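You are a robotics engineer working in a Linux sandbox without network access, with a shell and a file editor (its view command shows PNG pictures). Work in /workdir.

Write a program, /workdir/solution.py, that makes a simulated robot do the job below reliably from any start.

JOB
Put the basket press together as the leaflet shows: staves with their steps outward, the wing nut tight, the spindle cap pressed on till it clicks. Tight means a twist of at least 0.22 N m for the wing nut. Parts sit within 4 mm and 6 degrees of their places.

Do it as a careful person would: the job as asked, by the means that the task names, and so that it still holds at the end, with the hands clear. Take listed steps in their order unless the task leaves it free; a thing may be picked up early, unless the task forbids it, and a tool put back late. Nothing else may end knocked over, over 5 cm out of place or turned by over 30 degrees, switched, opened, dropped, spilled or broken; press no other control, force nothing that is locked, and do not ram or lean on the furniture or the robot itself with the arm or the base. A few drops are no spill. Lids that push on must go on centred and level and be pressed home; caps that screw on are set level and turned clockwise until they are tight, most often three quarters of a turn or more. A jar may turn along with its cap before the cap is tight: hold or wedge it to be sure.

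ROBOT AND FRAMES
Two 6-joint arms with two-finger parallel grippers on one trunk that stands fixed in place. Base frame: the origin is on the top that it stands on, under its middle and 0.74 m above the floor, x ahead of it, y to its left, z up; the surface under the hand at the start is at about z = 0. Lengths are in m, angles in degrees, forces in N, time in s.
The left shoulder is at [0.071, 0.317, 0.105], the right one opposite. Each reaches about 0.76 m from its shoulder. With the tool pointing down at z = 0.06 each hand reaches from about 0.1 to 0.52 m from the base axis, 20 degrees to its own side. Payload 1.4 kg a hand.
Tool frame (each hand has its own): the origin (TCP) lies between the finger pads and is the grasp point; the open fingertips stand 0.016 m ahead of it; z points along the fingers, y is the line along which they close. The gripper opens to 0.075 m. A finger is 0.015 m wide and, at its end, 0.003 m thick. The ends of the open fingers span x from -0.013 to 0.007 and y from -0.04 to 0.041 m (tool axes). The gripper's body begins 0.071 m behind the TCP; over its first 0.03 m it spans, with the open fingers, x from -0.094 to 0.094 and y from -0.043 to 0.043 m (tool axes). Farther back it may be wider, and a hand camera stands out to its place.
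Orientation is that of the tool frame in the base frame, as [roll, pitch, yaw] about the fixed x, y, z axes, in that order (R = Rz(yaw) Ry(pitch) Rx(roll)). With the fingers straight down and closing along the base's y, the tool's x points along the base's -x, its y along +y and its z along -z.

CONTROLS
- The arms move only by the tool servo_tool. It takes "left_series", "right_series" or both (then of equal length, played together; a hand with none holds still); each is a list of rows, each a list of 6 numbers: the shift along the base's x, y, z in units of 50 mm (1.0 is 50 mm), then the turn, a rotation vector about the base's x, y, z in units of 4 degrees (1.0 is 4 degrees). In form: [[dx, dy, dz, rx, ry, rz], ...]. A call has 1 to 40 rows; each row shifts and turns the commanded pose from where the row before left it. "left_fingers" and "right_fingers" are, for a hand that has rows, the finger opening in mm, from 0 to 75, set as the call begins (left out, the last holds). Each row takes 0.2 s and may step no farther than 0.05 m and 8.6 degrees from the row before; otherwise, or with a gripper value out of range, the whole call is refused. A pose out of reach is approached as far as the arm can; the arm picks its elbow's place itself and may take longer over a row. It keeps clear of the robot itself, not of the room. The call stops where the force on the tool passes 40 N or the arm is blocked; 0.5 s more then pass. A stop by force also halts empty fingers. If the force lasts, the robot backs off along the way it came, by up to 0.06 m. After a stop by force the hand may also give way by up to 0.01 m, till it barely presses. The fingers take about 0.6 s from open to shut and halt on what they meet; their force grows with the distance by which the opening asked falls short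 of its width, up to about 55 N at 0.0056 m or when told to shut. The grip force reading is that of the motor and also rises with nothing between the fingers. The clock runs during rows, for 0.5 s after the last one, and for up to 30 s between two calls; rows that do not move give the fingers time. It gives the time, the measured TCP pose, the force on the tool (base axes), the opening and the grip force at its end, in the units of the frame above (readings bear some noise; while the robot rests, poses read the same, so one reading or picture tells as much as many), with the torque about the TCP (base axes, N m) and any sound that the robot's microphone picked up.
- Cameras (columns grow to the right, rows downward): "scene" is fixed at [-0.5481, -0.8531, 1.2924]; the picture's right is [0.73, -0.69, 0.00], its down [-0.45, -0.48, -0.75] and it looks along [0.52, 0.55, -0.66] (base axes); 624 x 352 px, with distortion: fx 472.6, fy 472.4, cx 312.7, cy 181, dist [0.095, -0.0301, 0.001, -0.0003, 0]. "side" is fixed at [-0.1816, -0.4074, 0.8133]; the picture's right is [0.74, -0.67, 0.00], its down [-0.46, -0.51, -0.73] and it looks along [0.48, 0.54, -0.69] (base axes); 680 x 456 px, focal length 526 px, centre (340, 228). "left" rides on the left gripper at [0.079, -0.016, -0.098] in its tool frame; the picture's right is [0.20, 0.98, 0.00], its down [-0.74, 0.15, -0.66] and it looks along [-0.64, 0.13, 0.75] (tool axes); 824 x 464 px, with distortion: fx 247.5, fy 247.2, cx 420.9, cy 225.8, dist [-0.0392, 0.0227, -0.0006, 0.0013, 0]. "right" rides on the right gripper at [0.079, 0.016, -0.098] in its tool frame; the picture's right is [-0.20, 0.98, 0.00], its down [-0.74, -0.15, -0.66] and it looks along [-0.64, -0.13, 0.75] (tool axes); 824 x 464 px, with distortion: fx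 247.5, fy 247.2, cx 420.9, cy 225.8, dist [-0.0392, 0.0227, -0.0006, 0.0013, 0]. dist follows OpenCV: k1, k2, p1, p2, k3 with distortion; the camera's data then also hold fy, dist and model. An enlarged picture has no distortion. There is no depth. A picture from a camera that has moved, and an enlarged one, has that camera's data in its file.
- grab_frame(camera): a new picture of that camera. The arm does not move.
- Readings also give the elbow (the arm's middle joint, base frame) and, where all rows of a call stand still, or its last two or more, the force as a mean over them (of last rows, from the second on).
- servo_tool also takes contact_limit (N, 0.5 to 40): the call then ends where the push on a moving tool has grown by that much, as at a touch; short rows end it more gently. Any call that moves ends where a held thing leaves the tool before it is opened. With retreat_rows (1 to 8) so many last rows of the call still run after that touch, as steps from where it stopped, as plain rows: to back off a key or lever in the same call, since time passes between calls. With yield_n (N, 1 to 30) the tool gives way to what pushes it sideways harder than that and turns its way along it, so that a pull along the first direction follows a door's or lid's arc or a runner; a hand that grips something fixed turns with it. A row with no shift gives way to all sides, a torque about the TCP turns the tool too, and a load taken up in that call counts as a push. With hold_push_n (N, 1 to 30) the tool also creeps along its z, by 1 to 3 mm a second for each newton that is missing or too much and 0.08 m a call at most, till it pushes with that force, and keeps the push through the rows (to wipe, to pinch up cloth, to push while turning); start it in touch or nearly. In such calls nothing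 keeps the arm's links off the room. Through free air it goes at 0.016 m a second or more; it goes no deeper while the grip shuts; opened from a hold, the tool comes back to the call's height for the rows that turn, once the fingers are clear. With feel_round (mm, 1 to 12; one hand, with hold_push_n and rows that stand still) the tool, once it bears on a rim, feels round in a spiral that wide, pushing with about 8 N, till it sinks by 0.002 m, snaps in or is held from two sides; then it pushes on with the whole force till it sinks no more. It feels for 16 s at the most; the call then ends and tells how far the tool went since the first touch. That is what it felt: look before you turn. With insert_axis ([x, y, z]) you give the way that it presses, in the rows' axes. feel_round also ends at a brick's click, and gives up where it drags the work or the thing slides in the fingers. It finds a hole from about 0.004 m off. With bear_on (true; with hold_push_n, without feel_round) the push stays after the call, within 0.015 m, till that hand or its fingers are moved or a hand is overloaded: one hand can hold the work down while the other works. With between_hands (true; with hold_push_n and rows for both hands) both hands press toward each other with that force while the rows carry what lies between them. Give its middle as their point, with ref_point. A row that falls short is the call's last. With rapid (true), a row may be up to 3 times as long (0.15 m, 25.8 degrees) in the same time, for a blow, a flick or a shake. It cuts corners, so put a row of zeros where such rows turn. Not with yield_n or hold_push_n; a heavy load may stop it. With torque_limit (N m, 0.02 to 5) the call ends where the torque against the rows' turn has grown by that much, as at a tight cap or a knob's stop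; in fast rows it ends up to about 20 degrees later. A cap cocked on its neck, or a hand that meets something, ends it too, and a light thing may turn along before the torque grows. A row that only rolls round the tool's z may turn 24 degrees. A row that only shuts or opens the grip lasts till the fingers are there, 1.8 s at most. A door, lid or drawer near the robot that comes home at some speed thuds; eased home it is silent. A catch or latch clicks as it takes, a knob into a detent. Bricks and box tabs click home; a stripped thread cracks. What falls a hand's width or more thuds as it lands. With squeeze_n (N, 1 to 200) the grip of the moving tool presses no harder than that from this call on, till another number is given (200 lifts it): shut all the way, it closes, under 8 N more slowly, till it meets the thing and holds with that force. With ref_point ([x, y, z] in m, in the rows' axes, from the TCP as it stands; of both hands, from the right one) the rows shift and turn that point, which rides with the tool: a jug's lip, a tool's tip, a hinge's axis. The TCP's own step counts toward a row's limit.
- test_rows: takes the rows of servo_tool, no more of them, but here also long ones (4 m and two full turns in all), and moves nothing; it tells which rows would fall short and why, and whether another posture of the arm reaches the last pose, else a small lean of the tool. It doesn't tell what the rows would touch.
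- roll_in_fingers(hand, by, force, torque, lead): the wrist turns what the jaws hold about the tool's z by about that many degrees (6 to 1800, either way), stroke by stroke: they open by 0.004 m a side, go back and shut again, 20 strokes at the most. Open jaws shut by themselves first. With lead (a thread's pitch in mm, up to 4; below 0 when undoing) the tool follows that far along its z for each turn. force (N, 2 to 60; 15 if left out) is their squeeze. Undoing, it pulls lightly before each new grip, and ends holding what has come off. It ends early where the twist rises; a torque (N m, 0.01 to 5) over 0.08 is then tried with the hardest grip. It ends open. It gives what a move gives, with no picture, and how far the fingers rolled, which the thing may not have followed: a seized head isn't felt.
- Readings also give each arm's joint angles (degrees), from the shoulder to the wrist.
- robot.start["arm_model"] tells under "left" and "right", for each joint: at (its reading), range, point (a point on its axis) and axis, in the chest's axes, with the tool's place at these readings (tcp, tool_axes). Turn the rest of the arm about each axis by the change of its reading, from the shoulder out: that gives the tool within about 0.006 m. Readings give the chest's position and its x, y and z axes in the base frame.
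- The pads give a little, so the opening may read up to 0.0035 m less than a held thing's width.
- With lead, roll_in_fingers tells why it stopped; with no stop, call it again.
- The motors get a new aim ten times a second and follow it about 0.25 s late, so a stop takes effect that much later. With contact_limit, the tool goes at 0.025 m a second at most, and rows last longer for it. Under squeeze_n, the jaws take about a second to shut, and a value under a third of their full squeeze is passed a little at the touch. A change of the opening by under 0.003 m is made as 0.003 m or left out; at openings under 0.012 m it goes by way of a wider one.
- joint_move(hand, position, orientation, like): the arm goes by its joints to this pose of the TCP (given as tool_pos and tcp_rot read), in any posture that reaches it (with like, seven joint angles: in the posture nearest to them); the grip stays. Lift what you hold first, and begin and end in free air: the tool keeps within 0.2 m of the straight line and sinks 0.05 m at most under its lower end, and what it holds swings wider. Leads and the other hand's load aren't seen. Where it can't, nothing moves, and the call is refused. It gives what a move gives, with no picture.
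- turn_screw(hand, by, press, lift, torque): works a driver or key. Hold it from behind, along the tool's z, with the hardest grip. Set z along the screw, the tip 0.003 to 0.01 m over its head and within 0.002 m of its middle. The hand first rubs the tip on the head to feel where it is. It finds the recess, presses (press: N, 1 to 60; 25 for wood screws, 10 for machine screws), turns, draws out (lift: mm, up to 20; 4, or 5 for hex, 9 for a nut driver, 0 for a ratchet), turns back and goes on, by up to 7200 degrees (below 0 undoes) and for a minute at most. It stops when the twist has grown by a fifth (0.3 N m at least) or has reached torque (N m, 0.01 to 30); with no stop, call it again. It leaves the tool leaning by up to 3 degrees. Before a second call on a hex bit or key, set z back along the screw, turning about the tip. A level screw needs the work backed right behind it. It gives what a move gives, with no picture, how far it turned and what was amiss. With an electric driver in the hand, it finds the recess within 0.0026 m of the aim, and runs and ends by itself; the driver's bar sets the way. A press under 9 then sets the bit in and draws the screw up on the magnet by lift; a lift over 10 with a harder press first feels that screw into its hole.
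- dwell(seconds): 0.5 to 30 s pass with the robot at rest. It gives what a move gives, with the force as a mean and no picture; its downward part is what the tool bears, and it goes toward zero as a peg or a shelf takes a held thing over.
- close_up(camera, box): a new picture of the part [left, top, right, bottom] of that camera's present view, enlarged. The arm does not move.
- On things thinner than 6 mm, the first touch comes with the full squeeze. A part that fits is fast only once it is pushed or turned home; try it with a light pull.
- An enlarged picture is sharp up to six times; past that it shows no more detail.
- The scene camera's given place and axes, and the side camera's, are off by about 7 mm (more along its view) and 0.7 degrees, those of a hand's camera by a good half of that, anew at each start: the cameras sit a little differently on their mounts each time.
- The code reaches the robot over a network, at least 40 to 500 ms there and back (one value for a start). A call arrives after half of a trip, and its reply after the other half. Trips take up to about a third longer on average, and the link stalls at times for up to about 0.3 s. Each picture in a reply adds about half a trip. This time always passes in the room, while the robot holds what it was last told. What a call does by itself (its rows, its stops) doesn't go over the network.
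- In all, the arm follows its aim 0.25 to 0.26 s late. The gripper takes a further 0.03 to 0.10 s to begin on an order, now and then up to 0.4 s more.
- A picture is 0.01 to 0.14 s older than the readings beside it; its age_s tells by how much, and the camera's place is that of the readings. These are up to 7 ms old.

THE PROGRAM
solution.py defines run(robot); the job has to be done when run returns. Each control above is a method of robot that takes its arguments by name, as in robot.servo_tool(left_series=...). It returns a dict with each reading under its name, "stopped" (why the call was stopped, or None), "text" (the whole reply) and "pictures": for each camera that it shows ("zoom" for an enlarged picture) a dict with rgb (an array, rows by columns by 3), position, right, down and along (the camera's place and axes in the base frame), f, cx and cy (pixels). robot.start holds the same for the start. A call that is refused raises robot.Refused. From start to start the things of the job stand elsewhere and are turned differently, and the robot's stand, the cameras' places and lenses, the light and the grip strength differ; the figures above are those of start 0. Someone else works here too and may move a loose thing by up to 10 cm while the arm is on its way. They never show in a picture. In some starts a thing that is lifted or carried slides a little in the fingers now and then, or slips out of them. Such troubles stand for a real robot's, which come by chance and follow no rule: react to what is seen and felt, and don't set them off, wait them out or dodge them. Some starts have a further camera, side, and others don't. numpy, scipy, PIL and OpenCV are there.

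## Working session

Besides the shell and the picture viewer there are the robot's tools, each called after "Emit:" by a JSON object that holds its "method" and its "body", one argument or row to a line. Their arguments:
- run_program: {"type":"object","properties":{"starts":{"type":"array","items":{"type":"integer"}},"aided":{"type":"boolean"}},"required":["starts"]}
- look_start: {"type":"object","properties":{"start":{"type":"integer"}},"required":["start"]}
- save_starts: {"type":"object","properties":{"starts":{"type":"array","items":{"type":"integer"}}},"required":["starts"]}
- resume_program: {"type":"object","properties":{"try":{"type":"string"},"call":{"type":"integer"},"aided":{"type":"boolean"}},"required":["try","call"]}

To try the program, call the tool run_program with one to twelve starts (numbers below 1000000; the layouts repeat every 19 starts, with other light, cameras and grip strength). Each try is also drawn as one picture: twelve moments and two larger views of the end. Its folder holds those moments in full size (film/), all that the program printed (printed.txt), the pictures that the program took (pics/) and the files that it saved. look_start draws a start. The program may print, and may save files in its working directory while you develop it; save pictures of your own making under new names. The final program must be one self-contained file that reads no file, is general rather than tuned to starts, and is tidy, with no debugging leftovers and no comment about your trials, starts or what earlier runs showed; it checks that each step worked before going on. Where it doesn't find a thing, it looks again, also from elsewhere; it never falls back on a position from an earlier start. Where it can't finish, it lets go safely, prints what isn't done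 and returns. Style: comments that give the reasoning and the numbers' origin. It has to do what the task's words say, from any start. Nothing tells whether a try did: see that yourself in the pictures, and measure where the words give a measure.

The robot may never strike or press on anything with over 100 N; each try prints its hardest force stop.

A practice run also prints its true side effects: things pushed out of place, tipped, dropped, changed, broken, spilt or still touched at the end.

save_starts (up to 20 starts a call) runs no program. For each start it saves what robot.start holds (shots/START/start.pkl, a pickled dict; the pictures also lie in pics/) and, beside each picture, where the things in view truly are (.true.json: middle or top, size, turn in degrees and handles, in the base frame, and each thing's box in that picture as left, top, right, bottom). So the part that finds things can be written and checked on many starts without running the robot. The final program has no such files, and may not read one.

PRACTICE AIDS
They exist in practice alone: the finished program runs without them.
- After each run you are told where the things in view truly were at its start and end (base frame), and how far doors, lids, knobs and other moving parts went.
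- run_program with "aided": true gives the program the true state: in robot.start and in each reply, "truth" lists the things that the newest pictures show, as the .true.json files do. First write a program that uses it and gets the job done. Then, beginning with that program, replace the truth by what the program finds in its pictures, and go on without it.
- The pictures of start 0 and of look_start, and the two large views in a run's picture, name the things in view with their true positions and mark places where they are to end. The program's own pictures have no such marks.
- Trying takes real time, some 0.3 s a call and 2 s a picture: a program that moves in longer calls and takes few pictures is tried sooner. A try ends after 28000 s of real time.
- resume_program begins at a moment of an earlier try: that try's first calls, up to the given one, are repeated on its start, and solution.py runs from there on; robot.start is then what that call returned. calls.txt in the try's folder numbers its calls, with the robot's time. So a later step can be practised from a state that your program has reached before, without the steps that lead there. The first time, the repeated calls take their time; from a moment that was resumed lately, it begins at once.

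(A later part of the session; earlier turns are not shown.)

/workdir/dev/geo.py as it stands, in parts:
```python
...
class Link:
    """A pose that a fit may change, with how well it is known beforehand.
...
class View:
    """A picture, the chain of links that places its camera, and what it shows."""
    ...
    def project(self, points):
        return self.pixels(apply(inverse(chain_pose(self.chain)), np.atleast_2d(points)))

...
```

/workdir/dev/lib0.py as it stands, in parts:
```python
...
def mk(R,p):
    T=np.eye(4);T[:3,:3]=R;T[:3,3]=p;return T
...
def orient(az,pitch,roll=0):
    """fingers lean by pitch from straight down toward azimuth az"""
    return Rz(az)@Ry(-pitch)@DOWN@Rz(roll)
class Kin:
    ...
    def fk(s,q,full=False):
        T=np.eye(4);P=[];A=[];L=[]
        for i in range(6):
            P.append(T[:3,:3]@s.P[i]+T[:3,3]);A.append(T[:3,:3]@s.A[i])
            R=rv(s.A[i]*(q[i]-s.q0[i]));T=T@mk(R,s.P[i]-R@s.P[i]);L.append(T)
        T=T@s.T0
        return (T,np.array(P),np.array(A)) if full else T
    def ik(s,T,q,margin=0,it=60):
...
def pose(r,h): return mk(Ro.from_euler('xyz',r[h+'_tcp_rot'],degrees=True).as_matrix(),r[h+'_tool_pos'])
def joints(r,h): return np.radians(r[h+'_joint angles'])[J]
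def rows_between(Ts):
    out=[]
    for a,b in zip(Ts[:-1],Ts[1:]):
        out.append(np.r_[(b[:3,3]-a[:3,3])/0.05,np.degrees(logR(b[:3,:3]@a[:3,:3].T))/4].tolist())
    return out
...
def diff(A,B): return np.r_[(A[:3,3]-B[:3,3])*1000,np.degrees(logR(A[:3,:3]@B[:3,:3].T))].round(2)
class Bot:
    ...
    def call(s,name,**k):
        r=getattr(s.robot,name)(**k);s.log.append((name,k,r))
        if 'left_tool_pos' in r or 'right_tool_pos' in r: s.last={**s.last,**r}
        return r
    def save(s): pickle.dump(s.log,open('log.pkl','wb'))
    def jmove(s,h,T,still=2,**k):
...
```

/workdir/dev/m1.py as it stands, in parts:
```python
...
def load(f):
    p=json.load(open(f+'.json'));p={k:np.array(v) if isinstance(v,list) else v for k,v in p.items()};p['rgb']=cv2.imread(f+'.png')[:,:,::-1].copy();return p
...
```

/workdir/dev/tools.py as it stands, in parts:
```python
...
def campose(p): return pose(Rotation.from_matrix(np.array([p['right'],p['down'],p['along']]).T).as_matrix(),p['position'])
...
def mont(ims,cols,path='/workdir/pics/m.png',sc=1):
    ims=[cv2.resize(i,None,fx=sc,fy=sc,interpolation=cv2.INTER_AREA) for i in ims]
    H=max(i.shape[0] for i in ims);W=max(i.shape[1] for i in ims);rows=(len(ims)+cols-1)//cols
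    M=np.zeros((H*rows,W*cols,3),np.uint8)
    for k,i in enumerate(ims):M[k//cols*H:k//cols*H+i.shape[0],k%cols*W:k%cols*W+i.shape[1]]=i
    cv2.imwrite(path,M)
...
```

View /workdir/pics/m.png

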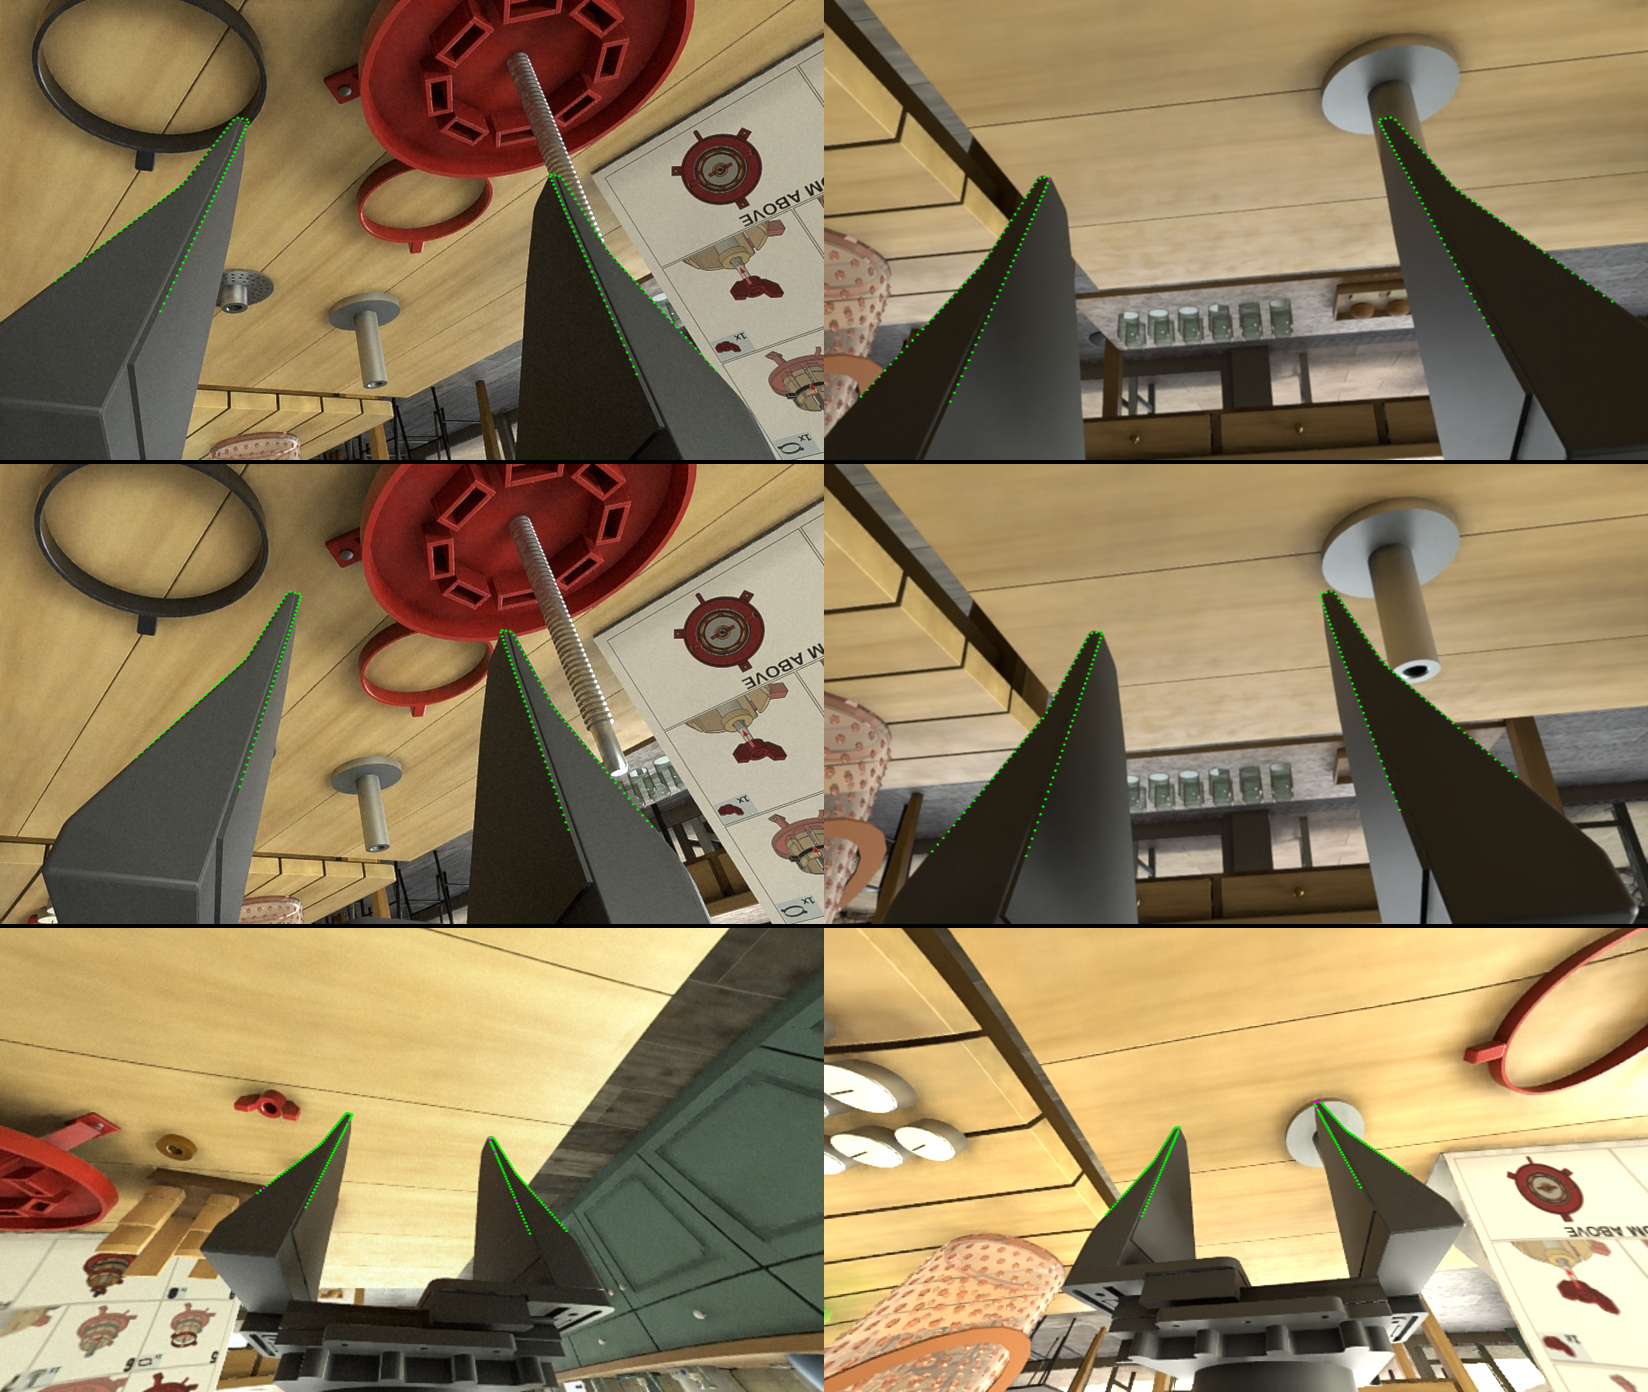

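```bash
cd /workdir; ls /tmp/*.pkl; cd /workdir && PYTHONPATH=dev python dev/f5.py 2>&1 | grep -v '^ \[ *-\?[0-9.]* *-\?[0-9.]* *-\?[0-9.]* *-\?[0-9.]* *-\?[0-9.]* *-\?[0-9.]*\]x' | awk '/rms/{p=1;c=0} p&&c<5{print;c++}'; sed -n 1,12p runs/006_start9/calls.txt | cut -c1-250; python - <<'EOF'
import pickle
log=pickle.load(open('/workdir/runs/006_start9/log.pkl','rb'))
print(log[1][2]['text']); print(log[1][2].keys())
for n,k,r in log:
    if n=='close_up': print(r['text'][:600]); print({a:b for a,b in r['pictures']['zoom'].items() if a!='rgb'}); break
EOF
```

```text
/tmp/f2.pkl
/tmp/f3.pkl
/tmp/f4.pkl
1 1.9 s servo_tool
2 3.4 s servo_tool
3 5.7 s servo_tool
4 5.9 s grab_frame
5 6.1 s close_up
6 9.3 s servo_tool
7 9.5 s grab_frame
8 9.8 s close_up
9 12.0 s servo_tool
10 12.2 s grab_frame
11 12.5 s close_up
12 15.9 s servo_tool
time_s: 1.9
left_tool_pos: [0.1877, 0.6246, 0.1194]
left_tcp_rot: [179.9, 0.2, -179.5]
left_force: [0.6, -0.1, -0.3]
left_mean force: [0.1, -0.28, -0.08]
left_ft_torque: [-0.01, 0.01, -0.01]
left_gripper_width: 0.0751
left_grasp_force: 0.0
left_joint angles: [-62.2, 21.0, 0.0, 80.8, 77.9, 89.8, -61.7]
left_elbow: [0.1128, 0.4011, 0.3521]
right_tool_pos: [0.3301, -0.2995, 0.1786]
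right_tcp_rot: [179.6, 19.5, 179.6]
right_force: [0.2, 0.0, -0.5]
right_mean force: [0.57, 0.14, 1.01]
right_ft_torque: [-0.03, 0.05, 0.02]
right_gripper_width: 0.0751
right_grasp_force: 0.0
right_joint angles: [-0.1, -7.7, 0.0, 99.2, 68.9, 89.7, 0.3]
right_elbow: [0.045, -0.3001, 0.3669]
right joints allow a turn about the tool's z of: [120.0, -120.0]
chest position: [-0.0, -0.0, 0.1051]
chest axes: [[1.0, 0.0, 0.0], [0.0, 1.0, 0.0], [0.0, 0.0, 1.0]]
dict_keys(['stopped', 'text', 'time_s', 'left_tool_pos', 'left_tcp_rot', 'left_force', 'left_mean force', 'left_ft_torque', 'left_gripper_width', 'left_grasp_force', 'left_joint angles', 'left_elbow', 'right_tool_pos', 'right_tcp_rot', 'right_force', 'right_mean force', 'right_ft_torque', 'right_gripper_width', 'right_grasp_force', 'right_joint angles', 'right_elbow', "right joints allow a turn about the tool's z of", 'chest position', 'chest axes', 'truth', 'pictures'])
2.79 times; it has an f, cx and cy of its own
{'position': array([ 0.3273, -0.1786,  0.2048]), 'right': array([0.6657, 0.7462, 0.0046]), 'down': array([ 0.5581, -0.5019,  0.6608]), 'along': array([ 0.4953, -0.4374, -0.7506]), 'f': 691.7, 'cx': 438.5, 'cy': 613.3, 'age_s': 0.109}
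```

```bash
cd /workdir; PYTHONPATH=dev python dev/f5.py 2>&1 | tail -42 | cut -c1-150
```

```text
Traceback (most recent call last):
  File "/workdir/dev/f5.py", line 1, in <module>
    from tools import *
  File "/workdir/dev/tools.py", line 3, in <module>
    from geo import *
  File "/workdir/dev/geo.py", line 3, in <module>
    import cv2
ModuleNotFoundError: No module named 'cv2'
```

```bash
cd /workdir; echo $PYTHONPATH; python dev/f5.py 2>&1 | grep -A4 rms | cut -c1-150
```

```text
left 0 rms [6.3524 7.5521 3.5961 0.4974 0.641  0.1882]
[[ -2.2482  -4.4922   3.5357  -3.8893  -0.5681   2.6295]
 [ -2.2311  -3.4095 -10.5309  -0.9383  -0.1619   0.0199]
 [  0.       0.       0.       0.       0.       0.    ]
 [  0.       0.       0.       0.       0.       0.    ]]
left 1 rms [6.3483 7.4077 2.1313 0.6773 0.6262 0.1868]
[[-2.2141 -6.479  -1.1103 -4.1027 -0.2686  2.7197]
 [-3.4355 -3.6641 -9.66   -0.5524 -0.2228  0.066 ]
 [ 0.      0.4791  0.9069  1.318   1.4888  8.3534]
 [ 0.      0.      0.      0.      0.      0.    ]]
--
left 2 rms [0.4157 0.1836 0.2221 0.1047 0.1084 0.1947]
[[ 3.4779 -0.754   0.6394 -5.4426  0.6477  3.6722]
 [ 2.8241 -3.4499 -5.7831 -0.2774 -0.0546 -1.0265]
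 [-0.      0.0656 -0.0133  0.372   0.3374 -9.0911]
 [-1.6347 -2.1228  3.6267 -0.0871 -0.1886  3.5783]]
--
right 0 rms [2.0329 3.0302 1.663  0.4726 0.439  0.1543]
[[ 1.7421 -1.2036  2.2489 -3.0006  1.1299 -2.1226]
 [-4.2432 -2.2587 -2.1333  0.5162  0.1919 -0.3343]
 [ 0.      0.      0.      0.      0.      0.    ]
 [ 0.      0.      0.      0.      0.      0.    ]]
right 1 rms [1.7948 3.0865 1.2213 0.4762 0.4504 0.146 ]
[[ 1.712  -2.3478  1.5136 -3.0034  1.113  -2.076 ]
 [-5.1805 -2.1971 -2.1422  0.4832  0.4117 -0.4169]
 [ 0.      0.1139  0.2298 -0.5183  0.6619 -1.3399]
 [ 0.      0.      0.      0.      0.      0.    ]]
--
right 2 rms [0.3383 0.2803 0.1936 0.1073 0.0534 0.0702]
[[ 1.4388  0.2154 -1.2713 -3.0718  0.6728 -2.2464]
 [-1.9128 -1.1142  5.8846 -0.0503  0.286  -1.3842]
 [ 0.      0.0569  0.4157  0.148   1.1722 -0.4119]
 [-1.1531  3.0155  5.8987  0.0789 -1.1231 -1.1926]]
```

```bash
cd /workdir; cat > dev/e5.py <<'EOF'
BAND=np.radians([.45,.6,.7,.6,.3,.7])
def run(robot):
    import time
    b=Bot(robot);h='left';K=b.kin[h];rng=np.random.default_rng(0)
    b.jmove(h,mk(orient(40,20),[0.2,0.5,0.2]))
    T=mk(orient(-20,20),[0.27,0.22,0.2]);b.jmove(h,T)
    q0=K.ik(T,joints(b.last,h))[0];cur=[q0.copy()]
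    def go(qs,**k):
        Ts=[K.fk(q) for q in [cur[0]]+list(qs)];cur[0]=np.array(qs[-1])
        r=b.call('servo_tool',left_series=rows_between(Ts),**k)
        return K.ik(pose(r,h),cur[0])[0]-cur[0],diff(pose(r,h),Ts[-1])
    for name,amps in (('none',[0]),('fast 2',np.linspace(2,.8,10)*(-1)**np.arange(10)),('fast 3',np.linspace(3,.8,12)*(-1)**np.arange(12)),('fast 3 long',np.linspace(3,.7,24)*(-1)**np.arange(24)),
                      ('slow 1.6',np.repeat(np.linspace(1.6,.6,8)*(-1)**np.arange(8),2)),('slow 2',np.repeat(np.linspace(2,.5,14)*(-1)**np.arange(14),2))):
        E=[];D=[];t=time.time();t0=b.last['time_s']
        for i in range(8):
            d=np.radians(2.5)*rng.choice([-1,1],6)
            e,dd=go([q0+d*s for s in(.5,1,1,.8,.6,.4,.2,0)]+[q0+a*BAND for a in amps]+[q0,q0]);E.append(np.degrees(e));D.append(dd)
        print(name,'mean',np.mean(E,0).round(2),'sd',np.std(E,0).round(2),'tcp sd',np.std(D,0)[:3].round(2),'real',round(time.time()-t,1),'sim',round(b.last['time_s']-t0,1))
    b.save()
EOF
cat dev/lib0.py dev/e5.py > solution.py
```

```text
(no output)
```

Emit:
{"method": "run_program", "body": {
  "starts": [0,9],
  "aided": true
}}

```text
start 0: the program crashed; ended at 68 s after 19 calls; force stops 0; side effects: none; picture: runs/007_start0/film.png
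truly, at the start (base frame, m): drain plate middle [0.245, -0.156, 0.011], turned -74.0 degrees; beech stave middle [0.415, 0.46, 0.053], turned 80.0 degrees; beech stave middle [0.405, 0.399, 0.053], turned 80.0 degrees; beech stave middle [0.394, 0.337, 0.053], turned 80.0 degrees; beech stave middle [0.384, 0.276, 0.053], turned 80.0 degrees; beech stave middle [0.491, 0.447, 0.053], turned -100.0 degrees; beech stave middle [0.48, 0.386, 0.053], turned -100.0 degrees; beech stave middle [0.47, 0.325, 0.053], turned -100.0 degrees; beech stave middle [0.46, 0.264, 0.053], turned -100.0 degrees; wide hoop middle [0.225, 0.007, 0.007], turned -78.0 degrees; narrow hoop middle [0.404, -0.023, 0.007], turned -82.0 degrees; press plate middle [0.478, -0.221, 0.044], turned -120.0 degrees; thrust collar middle [0.322, 0.299, 0.005], turned -67.0 degrees; wing nut middle [0.24, 0.42, 0.013], turned -96.0 degrees; spindle cap middle [0.337, 0.44, 0.011], turned -69.0 degrees; tea light middle [0.41, -0.59, 0.028], turned 114.0 degrees
truly, at the end (base frame, m): drain plate middle [0.245, -0.156, 0.011], turned -74.0 degrees; beech stave middle [0.415, 0.46, 0.053], turned 80.0 degrees; beech stave middle [0.405, 0.399, 0.053], turned 80.0 degrees; beech stave middle [0.394, 0.337, 0.053], turned 80.0 degrees; beech stave middle [0.384, 0.276, 0.053], turned 80.0 degrees; beech stave middle [0.491, 0.447, 0.053], turned -100.0 degrees; beech stave middle [0.48, 0.386, 0.053], turned -100.0 degrees; beech stave middle [0.47, 0.325, 0.053], turned -100.0 degrees; beech stave middle [0.46, 0.264, 0.053], turned -100.0 degrees; wide hoop middle [0.225, 0.007, 0.007], turned -78.0 degrees; narrow hoop middle [0.404, -0.023, 0.007], turned -82.0 degrees; press plate middle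 [0.478, -0.221, 0.044], turned -120.0 degrees; thrust collar middle [0.322, 0.299, 0.005], turned -67.0 degrees; wing nut middle [0.24, 0.42, 0.013], turned -96.0 degrees; spindle cap middle [0.337, 0.44, 0.011], turned -69.0 degrees; stave holder middle [0.437, 0.362, 0.01], turned -100.0 degrees
none mean [-0.02  0.09 -0.11  0.11  0.06  0.11] sd [0.26 0.32 0.54 0.53 0.42 0.42] tcp sd [1.75 1.61 3.33] real 12.3 sim 23.7
fast 2 mean [-0.3   0.29 -0.18  0.03 -0.11 -0.27] sd [0.13 0.26 0.33 0.11 0.06 0.2 ] tcp sd [1.32 0.74 0.84] real 19.0 sim 38.3
Traceback (most recent call last):
  File "solution.py", line 105, in run
    e,dd=go([q0+d*s for s in(.5,1,1,.8,.6,.4,.2,0)]+[q0+a*BAND for a in amps]+[q0,q0]);E.append(np.degrees(e));D.append(dd)
         ~~^^^^^^^^^^^^^^^^^^^^^^^^^^^^^^^^^^^^^^^^^^^^^^^^^^^^^^^^^^^^^^^^^^^^^^^^^^^
  File "solution.py", line 98, in go
    r=b.call('servo_tool',left_series=rows_between(Ts),**k)
  File "solution.py", line 57, in call
    r=getattr(s.robot,name)(**k);s.log.append((name,k,r))
Refused: row 10 steps farther than a row can; nothing moved

start 9: the program crashed; ended at 67 s after 19 calls; force stops 0; side effects: none; picture: runs/007_start9/film.png
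truly, at the start (base frame, m): drain plate middle [0.356, -0.211, 0.011], turned -92.0 degrees; beech stave middle [0.31, 0.557, 0.053], turned 90.0 degrees; beech stave middle [0.31, 0.495, 0.053], turned 90.0 degrees; beech stave middle [0.31, 0.433, 0.053], turned 90.0 degrees; beech stave middle [0.31, 0.371, 0.053], turned 90.0 degrees; beech stave middle [0.387, 0.557, 0.053], turned -90.0 degrees; beech stave middle [0.387, 0.495, 0.053], turned -90.0 degrees; beech stave middle [0.387, 0.433, 0.053], turned -90.0 degrees; beech stave middle [0.386, 0.371, 0.053], turned -90.0 degrees; wide hoop middle [0.198, 0.02, 0.007], turned -76.0 degrees; narrow hoop middle [0.425, -0.007, 0.007], turned -55.0 degrees; press plate middle [0.511, -0.208, 0.044], turned -86.0 degrees; thrust collar middle [0.198, 0.18, 0.005], turned -94.0 degrees; wing nut middle [0.186, 0.309, 0.013], turned -76.0 degrees; spindle cap middle [0.228, 0.477, 0.011], turned -93.0 degrees; stave holder middle [0.348, 0.464, 0.01], turned -90.0 degrees
truly, at the end (base frame, m): drain plate middle [0.356, -0.211, 0.011], turned -92.0 degrees; beech stave middle [0.31, 0.557, 0.053], turned 90.0 degrees; beech stave middle [0.31, 0.495, 0.053], turned 90.0 degrees; beech stave middle [0.31, 0.433, 0.053], turned 90.0 degrees; beech stave middle [0.31, 0.371, 0.053], turned 90.0 degrees; beech stave middle [0.387, 0.557, 0.053], turned -90.0 degrees; beech stave middle [0.387, 0.495, 0.053], turned -90.0 degrees; beech stave middle [0.387, 0.433, 0.053], turned -90.0 degrees; beech stave middle [0.386, 0.371, 0.053], turned -90.0 degrees; wide hoop middle [0.198, 0.02, 0.007], turned -76.0 degrees; narrow hoop middle [0.425, -0.007, 0.007], turned -55.0 degrees; press plate middle [0.511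, -0.208, 0.044], turned -86.0 degrees; thrust collar middle [0.198, 0.18, 0.005], turned -94.0 degrees; wing nut middle [0.186, 0.309, 0.013], turned -76.0 degrees; spindle cap middle [0.228, 0.477, 0.011], turned -93.0 degrees; tea light middle [0.41, -0.59, 0.028], turned 114.0 degrees
none mean [-0.12  0.11 -0.14  0.23  0.06  0.04] sd [0.26 0.39 0.53 0.53 0.36 0.37] tcp sd [1.87 1.79 3.56] real 12.1 sim 23.2
fast 2 mean [-0.32  0.24 -0.18  0.06 -0.16 -0.41] sd [0.23 0.2  0.32 0.21 0.11 0.27] tcp sd [1.11 0.79 0.99] real 19.0 sim 37.5
Traceback (most recent call last):
  File "solution.py", line 105, in run
    e,dd=go([q0+d*s for s in(.5,1,1,.8,.6,.4,.2,0)]+[q0+a*BAND for a in amps]+[q0,q0]);E.append(np.degrees(e));D.append(dd)
         ~~^^^^^^^^^^^^^^^^^^^^^^^^^^^^^^^^^^^^^^^^^^^^^^^^^^^^^^^^^^^^^^^^^^^^^^^^^^^
  File "solution.py", line 98, in go
    r=b.call('servo_tool',left_series=rows_between(Ts),**k)
  File "solution.py", line 57, in call
    r=getattr(s.robot,name)(**k);s.log.append((name,k,r))
Refused: row 10 steps farther than a row can; nothing moved
```

```bash
cd /workdir; python - <<'EOF'
s=open('dev/e5.py').read()
s=s.replace("BAND=np.radians([.45,.6,.7,.6,.3,.7])","BAND=np.radians([.45,.55,-.7,.65,.45,.6])")
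s=s.replace("(('none',[0]),('fast 2',np.linspace(2,.8,10)*(-1)**np.arange(10)),('fast 3',np.linspace(3,.8,12)*(-1)**np.arange(12)),('fast 3 long',np.linspace(3,.7,24)*(-1)**np.arange(24)),",
"(('fast 2',np.linspace(2,.3,12)*(-1)**np.arange(12)),('fast 2 long',np.linspace(2,.3,24)*(-1)**np.arange(24)),('fast 1.5',np.linspace(1.6,.4,8)*(-1)**np.arange(8)),")
s=s.replace("('slow 1.6',np.repeat(np.linspace(1.6,.6,8)*(-1)**np.arange(8),2)),('slow 2',np.repeat(np.linspace(2,.5,14)*(-1)**np.arange(14),2))","('slow 1.6',np.repeat(np.linspace(1.6,.3,8)*(-1)**np.arange(8),2))")
s=s.replace("    b.save()","""    # single joint creep: command in small steps
    for j in range(6):
        out=[]
        for k in list(range(1,9))+list(range(7,-9,-1)):
            q=q0.copy();q[j]+=np.radians(.15*k);e,_=go([q]);out.append(np.degrees(e[j]+q[j]-q0[j]))
        print(j,np.round(out,2).tolist());go([q0])
    b.save()""")
open('dev/e5.py','w').write(s)
EOF
cat dev/lib0.py dev/e5.py > solution.py
```

```text
(no output)
```

Emit:
{"method": "run_program", "body": {
  "starts": [0],
  "aided": true
}}

```text
start 0: the program ran to its end; ended at 333 s after 184 calls; force stops 0; side effects: none; picture: runs/008_start0/film.png
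truly, at the start (base frame, m): drain plate middle [0.245, -0.156, 0.011], turned -74.0 degrees; beech stave middle [0.415, 0.46, 0.053], turned 80.0 degrees; beech stave middle [0.405, 0.399, 0.053], turned 80.0 degrees; beech stave middle [0.394, 0.337, 0.053], turned 80.0 degrees; beech stave middle [0.384, 0.276, 0.053], turned 80.0 degrees; beech stave middle [0.491, 0.447, 0.053], turned -100.0 degrees; beech stave middle [0.48, 0.386, 0.053], turned -100.0 degrees; beech stave middle [0.47, 0.325, 0.053], turned -100.0 degrees; beech stave middle [0.46, 0.264, 0.053], turned -100.0 degrees; wide hoop middle [0.225, 0.007, 0.007], turned -78.0 degrees; narrow hoop middle [0.404, -0.023, 0.007], turned -82.0 degrees; press plate middle [0.478, -0.221, 0.044], turned -120.0 degrees; thrust collar middle [0.322, 0.299, 0.005], turned -67.0 degrees; wing nut middle [0.24, 0.42, 0.013], turned -96.0 degrees; spindle cap middle [0.337, 0.44, 0.011], turned -69.0 degrees; tea light middle [0.41, -0.59, 0.028], turned 114.0 degrees
truly, at the end (base frame, m): drain plate middle [0.245, -0.156, 0.011], turned -74.0 degrees; beech stave middle [0.415, 0.46, 0.053], turned 80.0 degrees; beech stave middle [0.405, 0.399, 0.053], turned 80.0 degrees; beech stave middle [0.394, 0.337, 0.053], turned 80.0 degrees; beech stave middle [0.384, 0.276, 0.053], turned 80.0 degrees; beech stave middle [0.491, 0.447, 0.053], turned -100.0 degrees; beech stave middle [0.48, 0.386, 0.053], turned -100.0 degrees; beech stave middle [0.47, 0.325, 0.053], turned -100.0 degrees; beech stave middle [0.46, 0.264, 0.053], turned -100.0 degrees; wide hoop middle [0.225, 0.007, 0.007], turned -78.0 degrees; narrow hoop middle [0.404, -0.023, 0.007], turned -82.0 degrees; press plate middle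 [0.478, -0.221, 0.044], turned -120.0 degrees; thrust collar middle [0.322, 0.299, 0.005], turned -67.0 degrees; wing nut middle [0.24, 0.42, 0.013], turned -96.0 degrees; spindle cap middle [0.337, 0.44, 0.011], turned -69.0 degrees; stave holder middle [0.437, 0.362, 0.01], turned -100.0 degrees
fast 2 mean [-0.11  0.07  0.07  0.03 -0.08 -0.1 ] sd [0.09 0.05 0.08 0.12 0.11 0.09] tcp sd [0.3  0.3  0.32] real 19.8 sim 41.3
fast 2 long mean [-0.25  0.12 -0.07  0.18 -0.25 -0.14] sd [0.09 0.09 0.1  0.06 0.1  0.11] tcp sd [0.36 0.32 0.53] real 29.2 sim 60.5
fast 1.5 mean [-0.29  0.08 -0.13  0.32 -0.24 -0.12] sd [0.09 0.16 0.14 0.12 0.15 0.11] tcp sd [0.63 0.27 0.26] real 17.7 sim 34.8
slow 1.6 mean [-0.42  0.19 -0.2   0.36 -0.3  -0.24] sd [0.17 0.1  0.15 0.11 0.18 0.15] tcp sd [0.39 0.43 0.4 ] real 22.4 sim 47.5
0 [-0.54, -0.37, -0.35, -0.34, -0.05, 0.15, 0.15, 0.39, 0.24, 0.3, 0.28, 0.07, 0.1, 0.05, -0.26, -0.29, -0.28, -0.33, -0.58, -0.78, -0.97, -1.0, -1.51, -1.57]
1 [0.26, 0.24, 0.28, 0.36, 0.38, 0.38, 0.75, 0.77, 0.76, 0.86, 0.86, 0.85, 0.76, 0.75, 0.74, 0.74, 0.42, 0.41, 0.42, -0.3, -0.4, -0.39, -0.4, -0.44]
2 [-0.21, -0.2, -0.17, -0.1, 0.1, 0.26, 0.34, 0.44, 0.43, 0.41, 0.51, 0.49, 0.51, 0.51, 0.51, 0.23, 0.22, 0.19, -0.05, -0.09, -0.62, -0.73, -0.73, -0.68]
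3 [0.45, 0.43, 0.48, 0.49, 0.47, 1.05, 1.02, 1.03, 1.03, 1.03, 1.01, 1.0, 1.01, 1.03, 0.83, 0.85, 0.67, 0.67, 0.34, 0.33, 0.15, 0.15, -0.23, -0.26]
4 [-0.45, -0.47, -0.41, -0.0, -0.02, 0.01, 0.31, 0.18, 0.31, 0.31, 0.18, 0.18, 0.19, -0.02, -0.02, 0.01, -0.12, -0.12, -0.2, -0.18, -0.8, -0.76, -0.78, -0.77]
5 [-0.77, -0.53, -0.45, -0.48, -0.48, -0.48, -0.01, 0.05, 0.06, 0.09, -0.1, -0.1, -0.09, -0.22, -0.17, -0.16, -0.28, -0.34, -0.34, -0.34, -0.94, -0.94, -0.94, -0.94]
```

```bash
cd /workdir; python - <<'EOF'
import json,glob,collections
names=collections.Counter()
for s in range(19):
    seen={}
    for f in glob.glob(f'shots/{s}/pics/*.true.json'):
        d=json.load(open(f))
        for t in (d if isinstance(d,list) else d['things']):
            names[t['name']]+=1
            if t['name'] not in('beech stave','drain plate','wide hoop','narrow hoop','press plate','thrust collar','wing nut','spindle cap','tea light'): seen[t['name']]=(t['centre'],t['size'],t['yaw'])
    print(s,seen)
print(names)
EOF
python - <<'EOF'
import sys;sys.path.insert(0,'/workdir/dev')
from tools import *
ims=[]
for s in range(19):
    if s==13: continue
    st=pickle.load(open(f'/workdir/shots/{s}/start.pkl','rb'));p=st['pictures']['side']
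    v=View(p,(Link(campose(p)),))
    xs,ys=np.meshgrid(np.arange(.8,-.1,-.003),np.arange(.7,-.5,-.003),indexing='ij')
    uv=v.project(np.c_[xs.ravel(),ys.ravel(),0*xs.ravel()]).reshape(*xs.shape,2).astype(np.float32)
    im=cv2.remap(p['rgb'][:,:,::-1],uv,None,cv2.INTER_LINEAR).copy()
    for x in(.5,.6): cv2.line(im,(0,int((.8-x)/.003)),(400,int((.8-x)/.003)),(255,0,0),1)
    cv2.putText(im,str(s),(5,20),0,.7,(0,255,255),2);ims.append(im)
mont(ims,4)
EOF
```

```text
0 {}
1 {'stave holder': ([0.364, 0.463, 0.01], [0.23, 0.104, 0.02], -96.0)}
2 {}
3 {}
4 {}
5 {}
6 {}
7 {}
8 {'stave holder': ([0.405, 0.46, 0.01], [0.23, 0.104, 0.02], -107.0)}
9 {'stave holder': ([0.348, 0.464, 0.01], [0.23, 0.104, 0.02], -90.0)}
10 {}
11 {}
12 {}
13 {}
14 {'stave holder': ([0.395, 0.464, 0.01], [0.23, 0.104, 0.02], -120.0)}
15 {}
16 {}
17 {'stave holder': ([0.379, 0.415, 0.01], [0.23, 0.104, 0.02], -72.0)}
18 {}
Counter({'beech stave': 576, 'drain plate': 72, 'wide hoop': 72, 'narrow hoop': 72, 'press plate': 72, 'thrust collar': 72, 'wing nut': 72, 'spindle cap': 72, 'tea light': 52, 'stave holder': 20})
```

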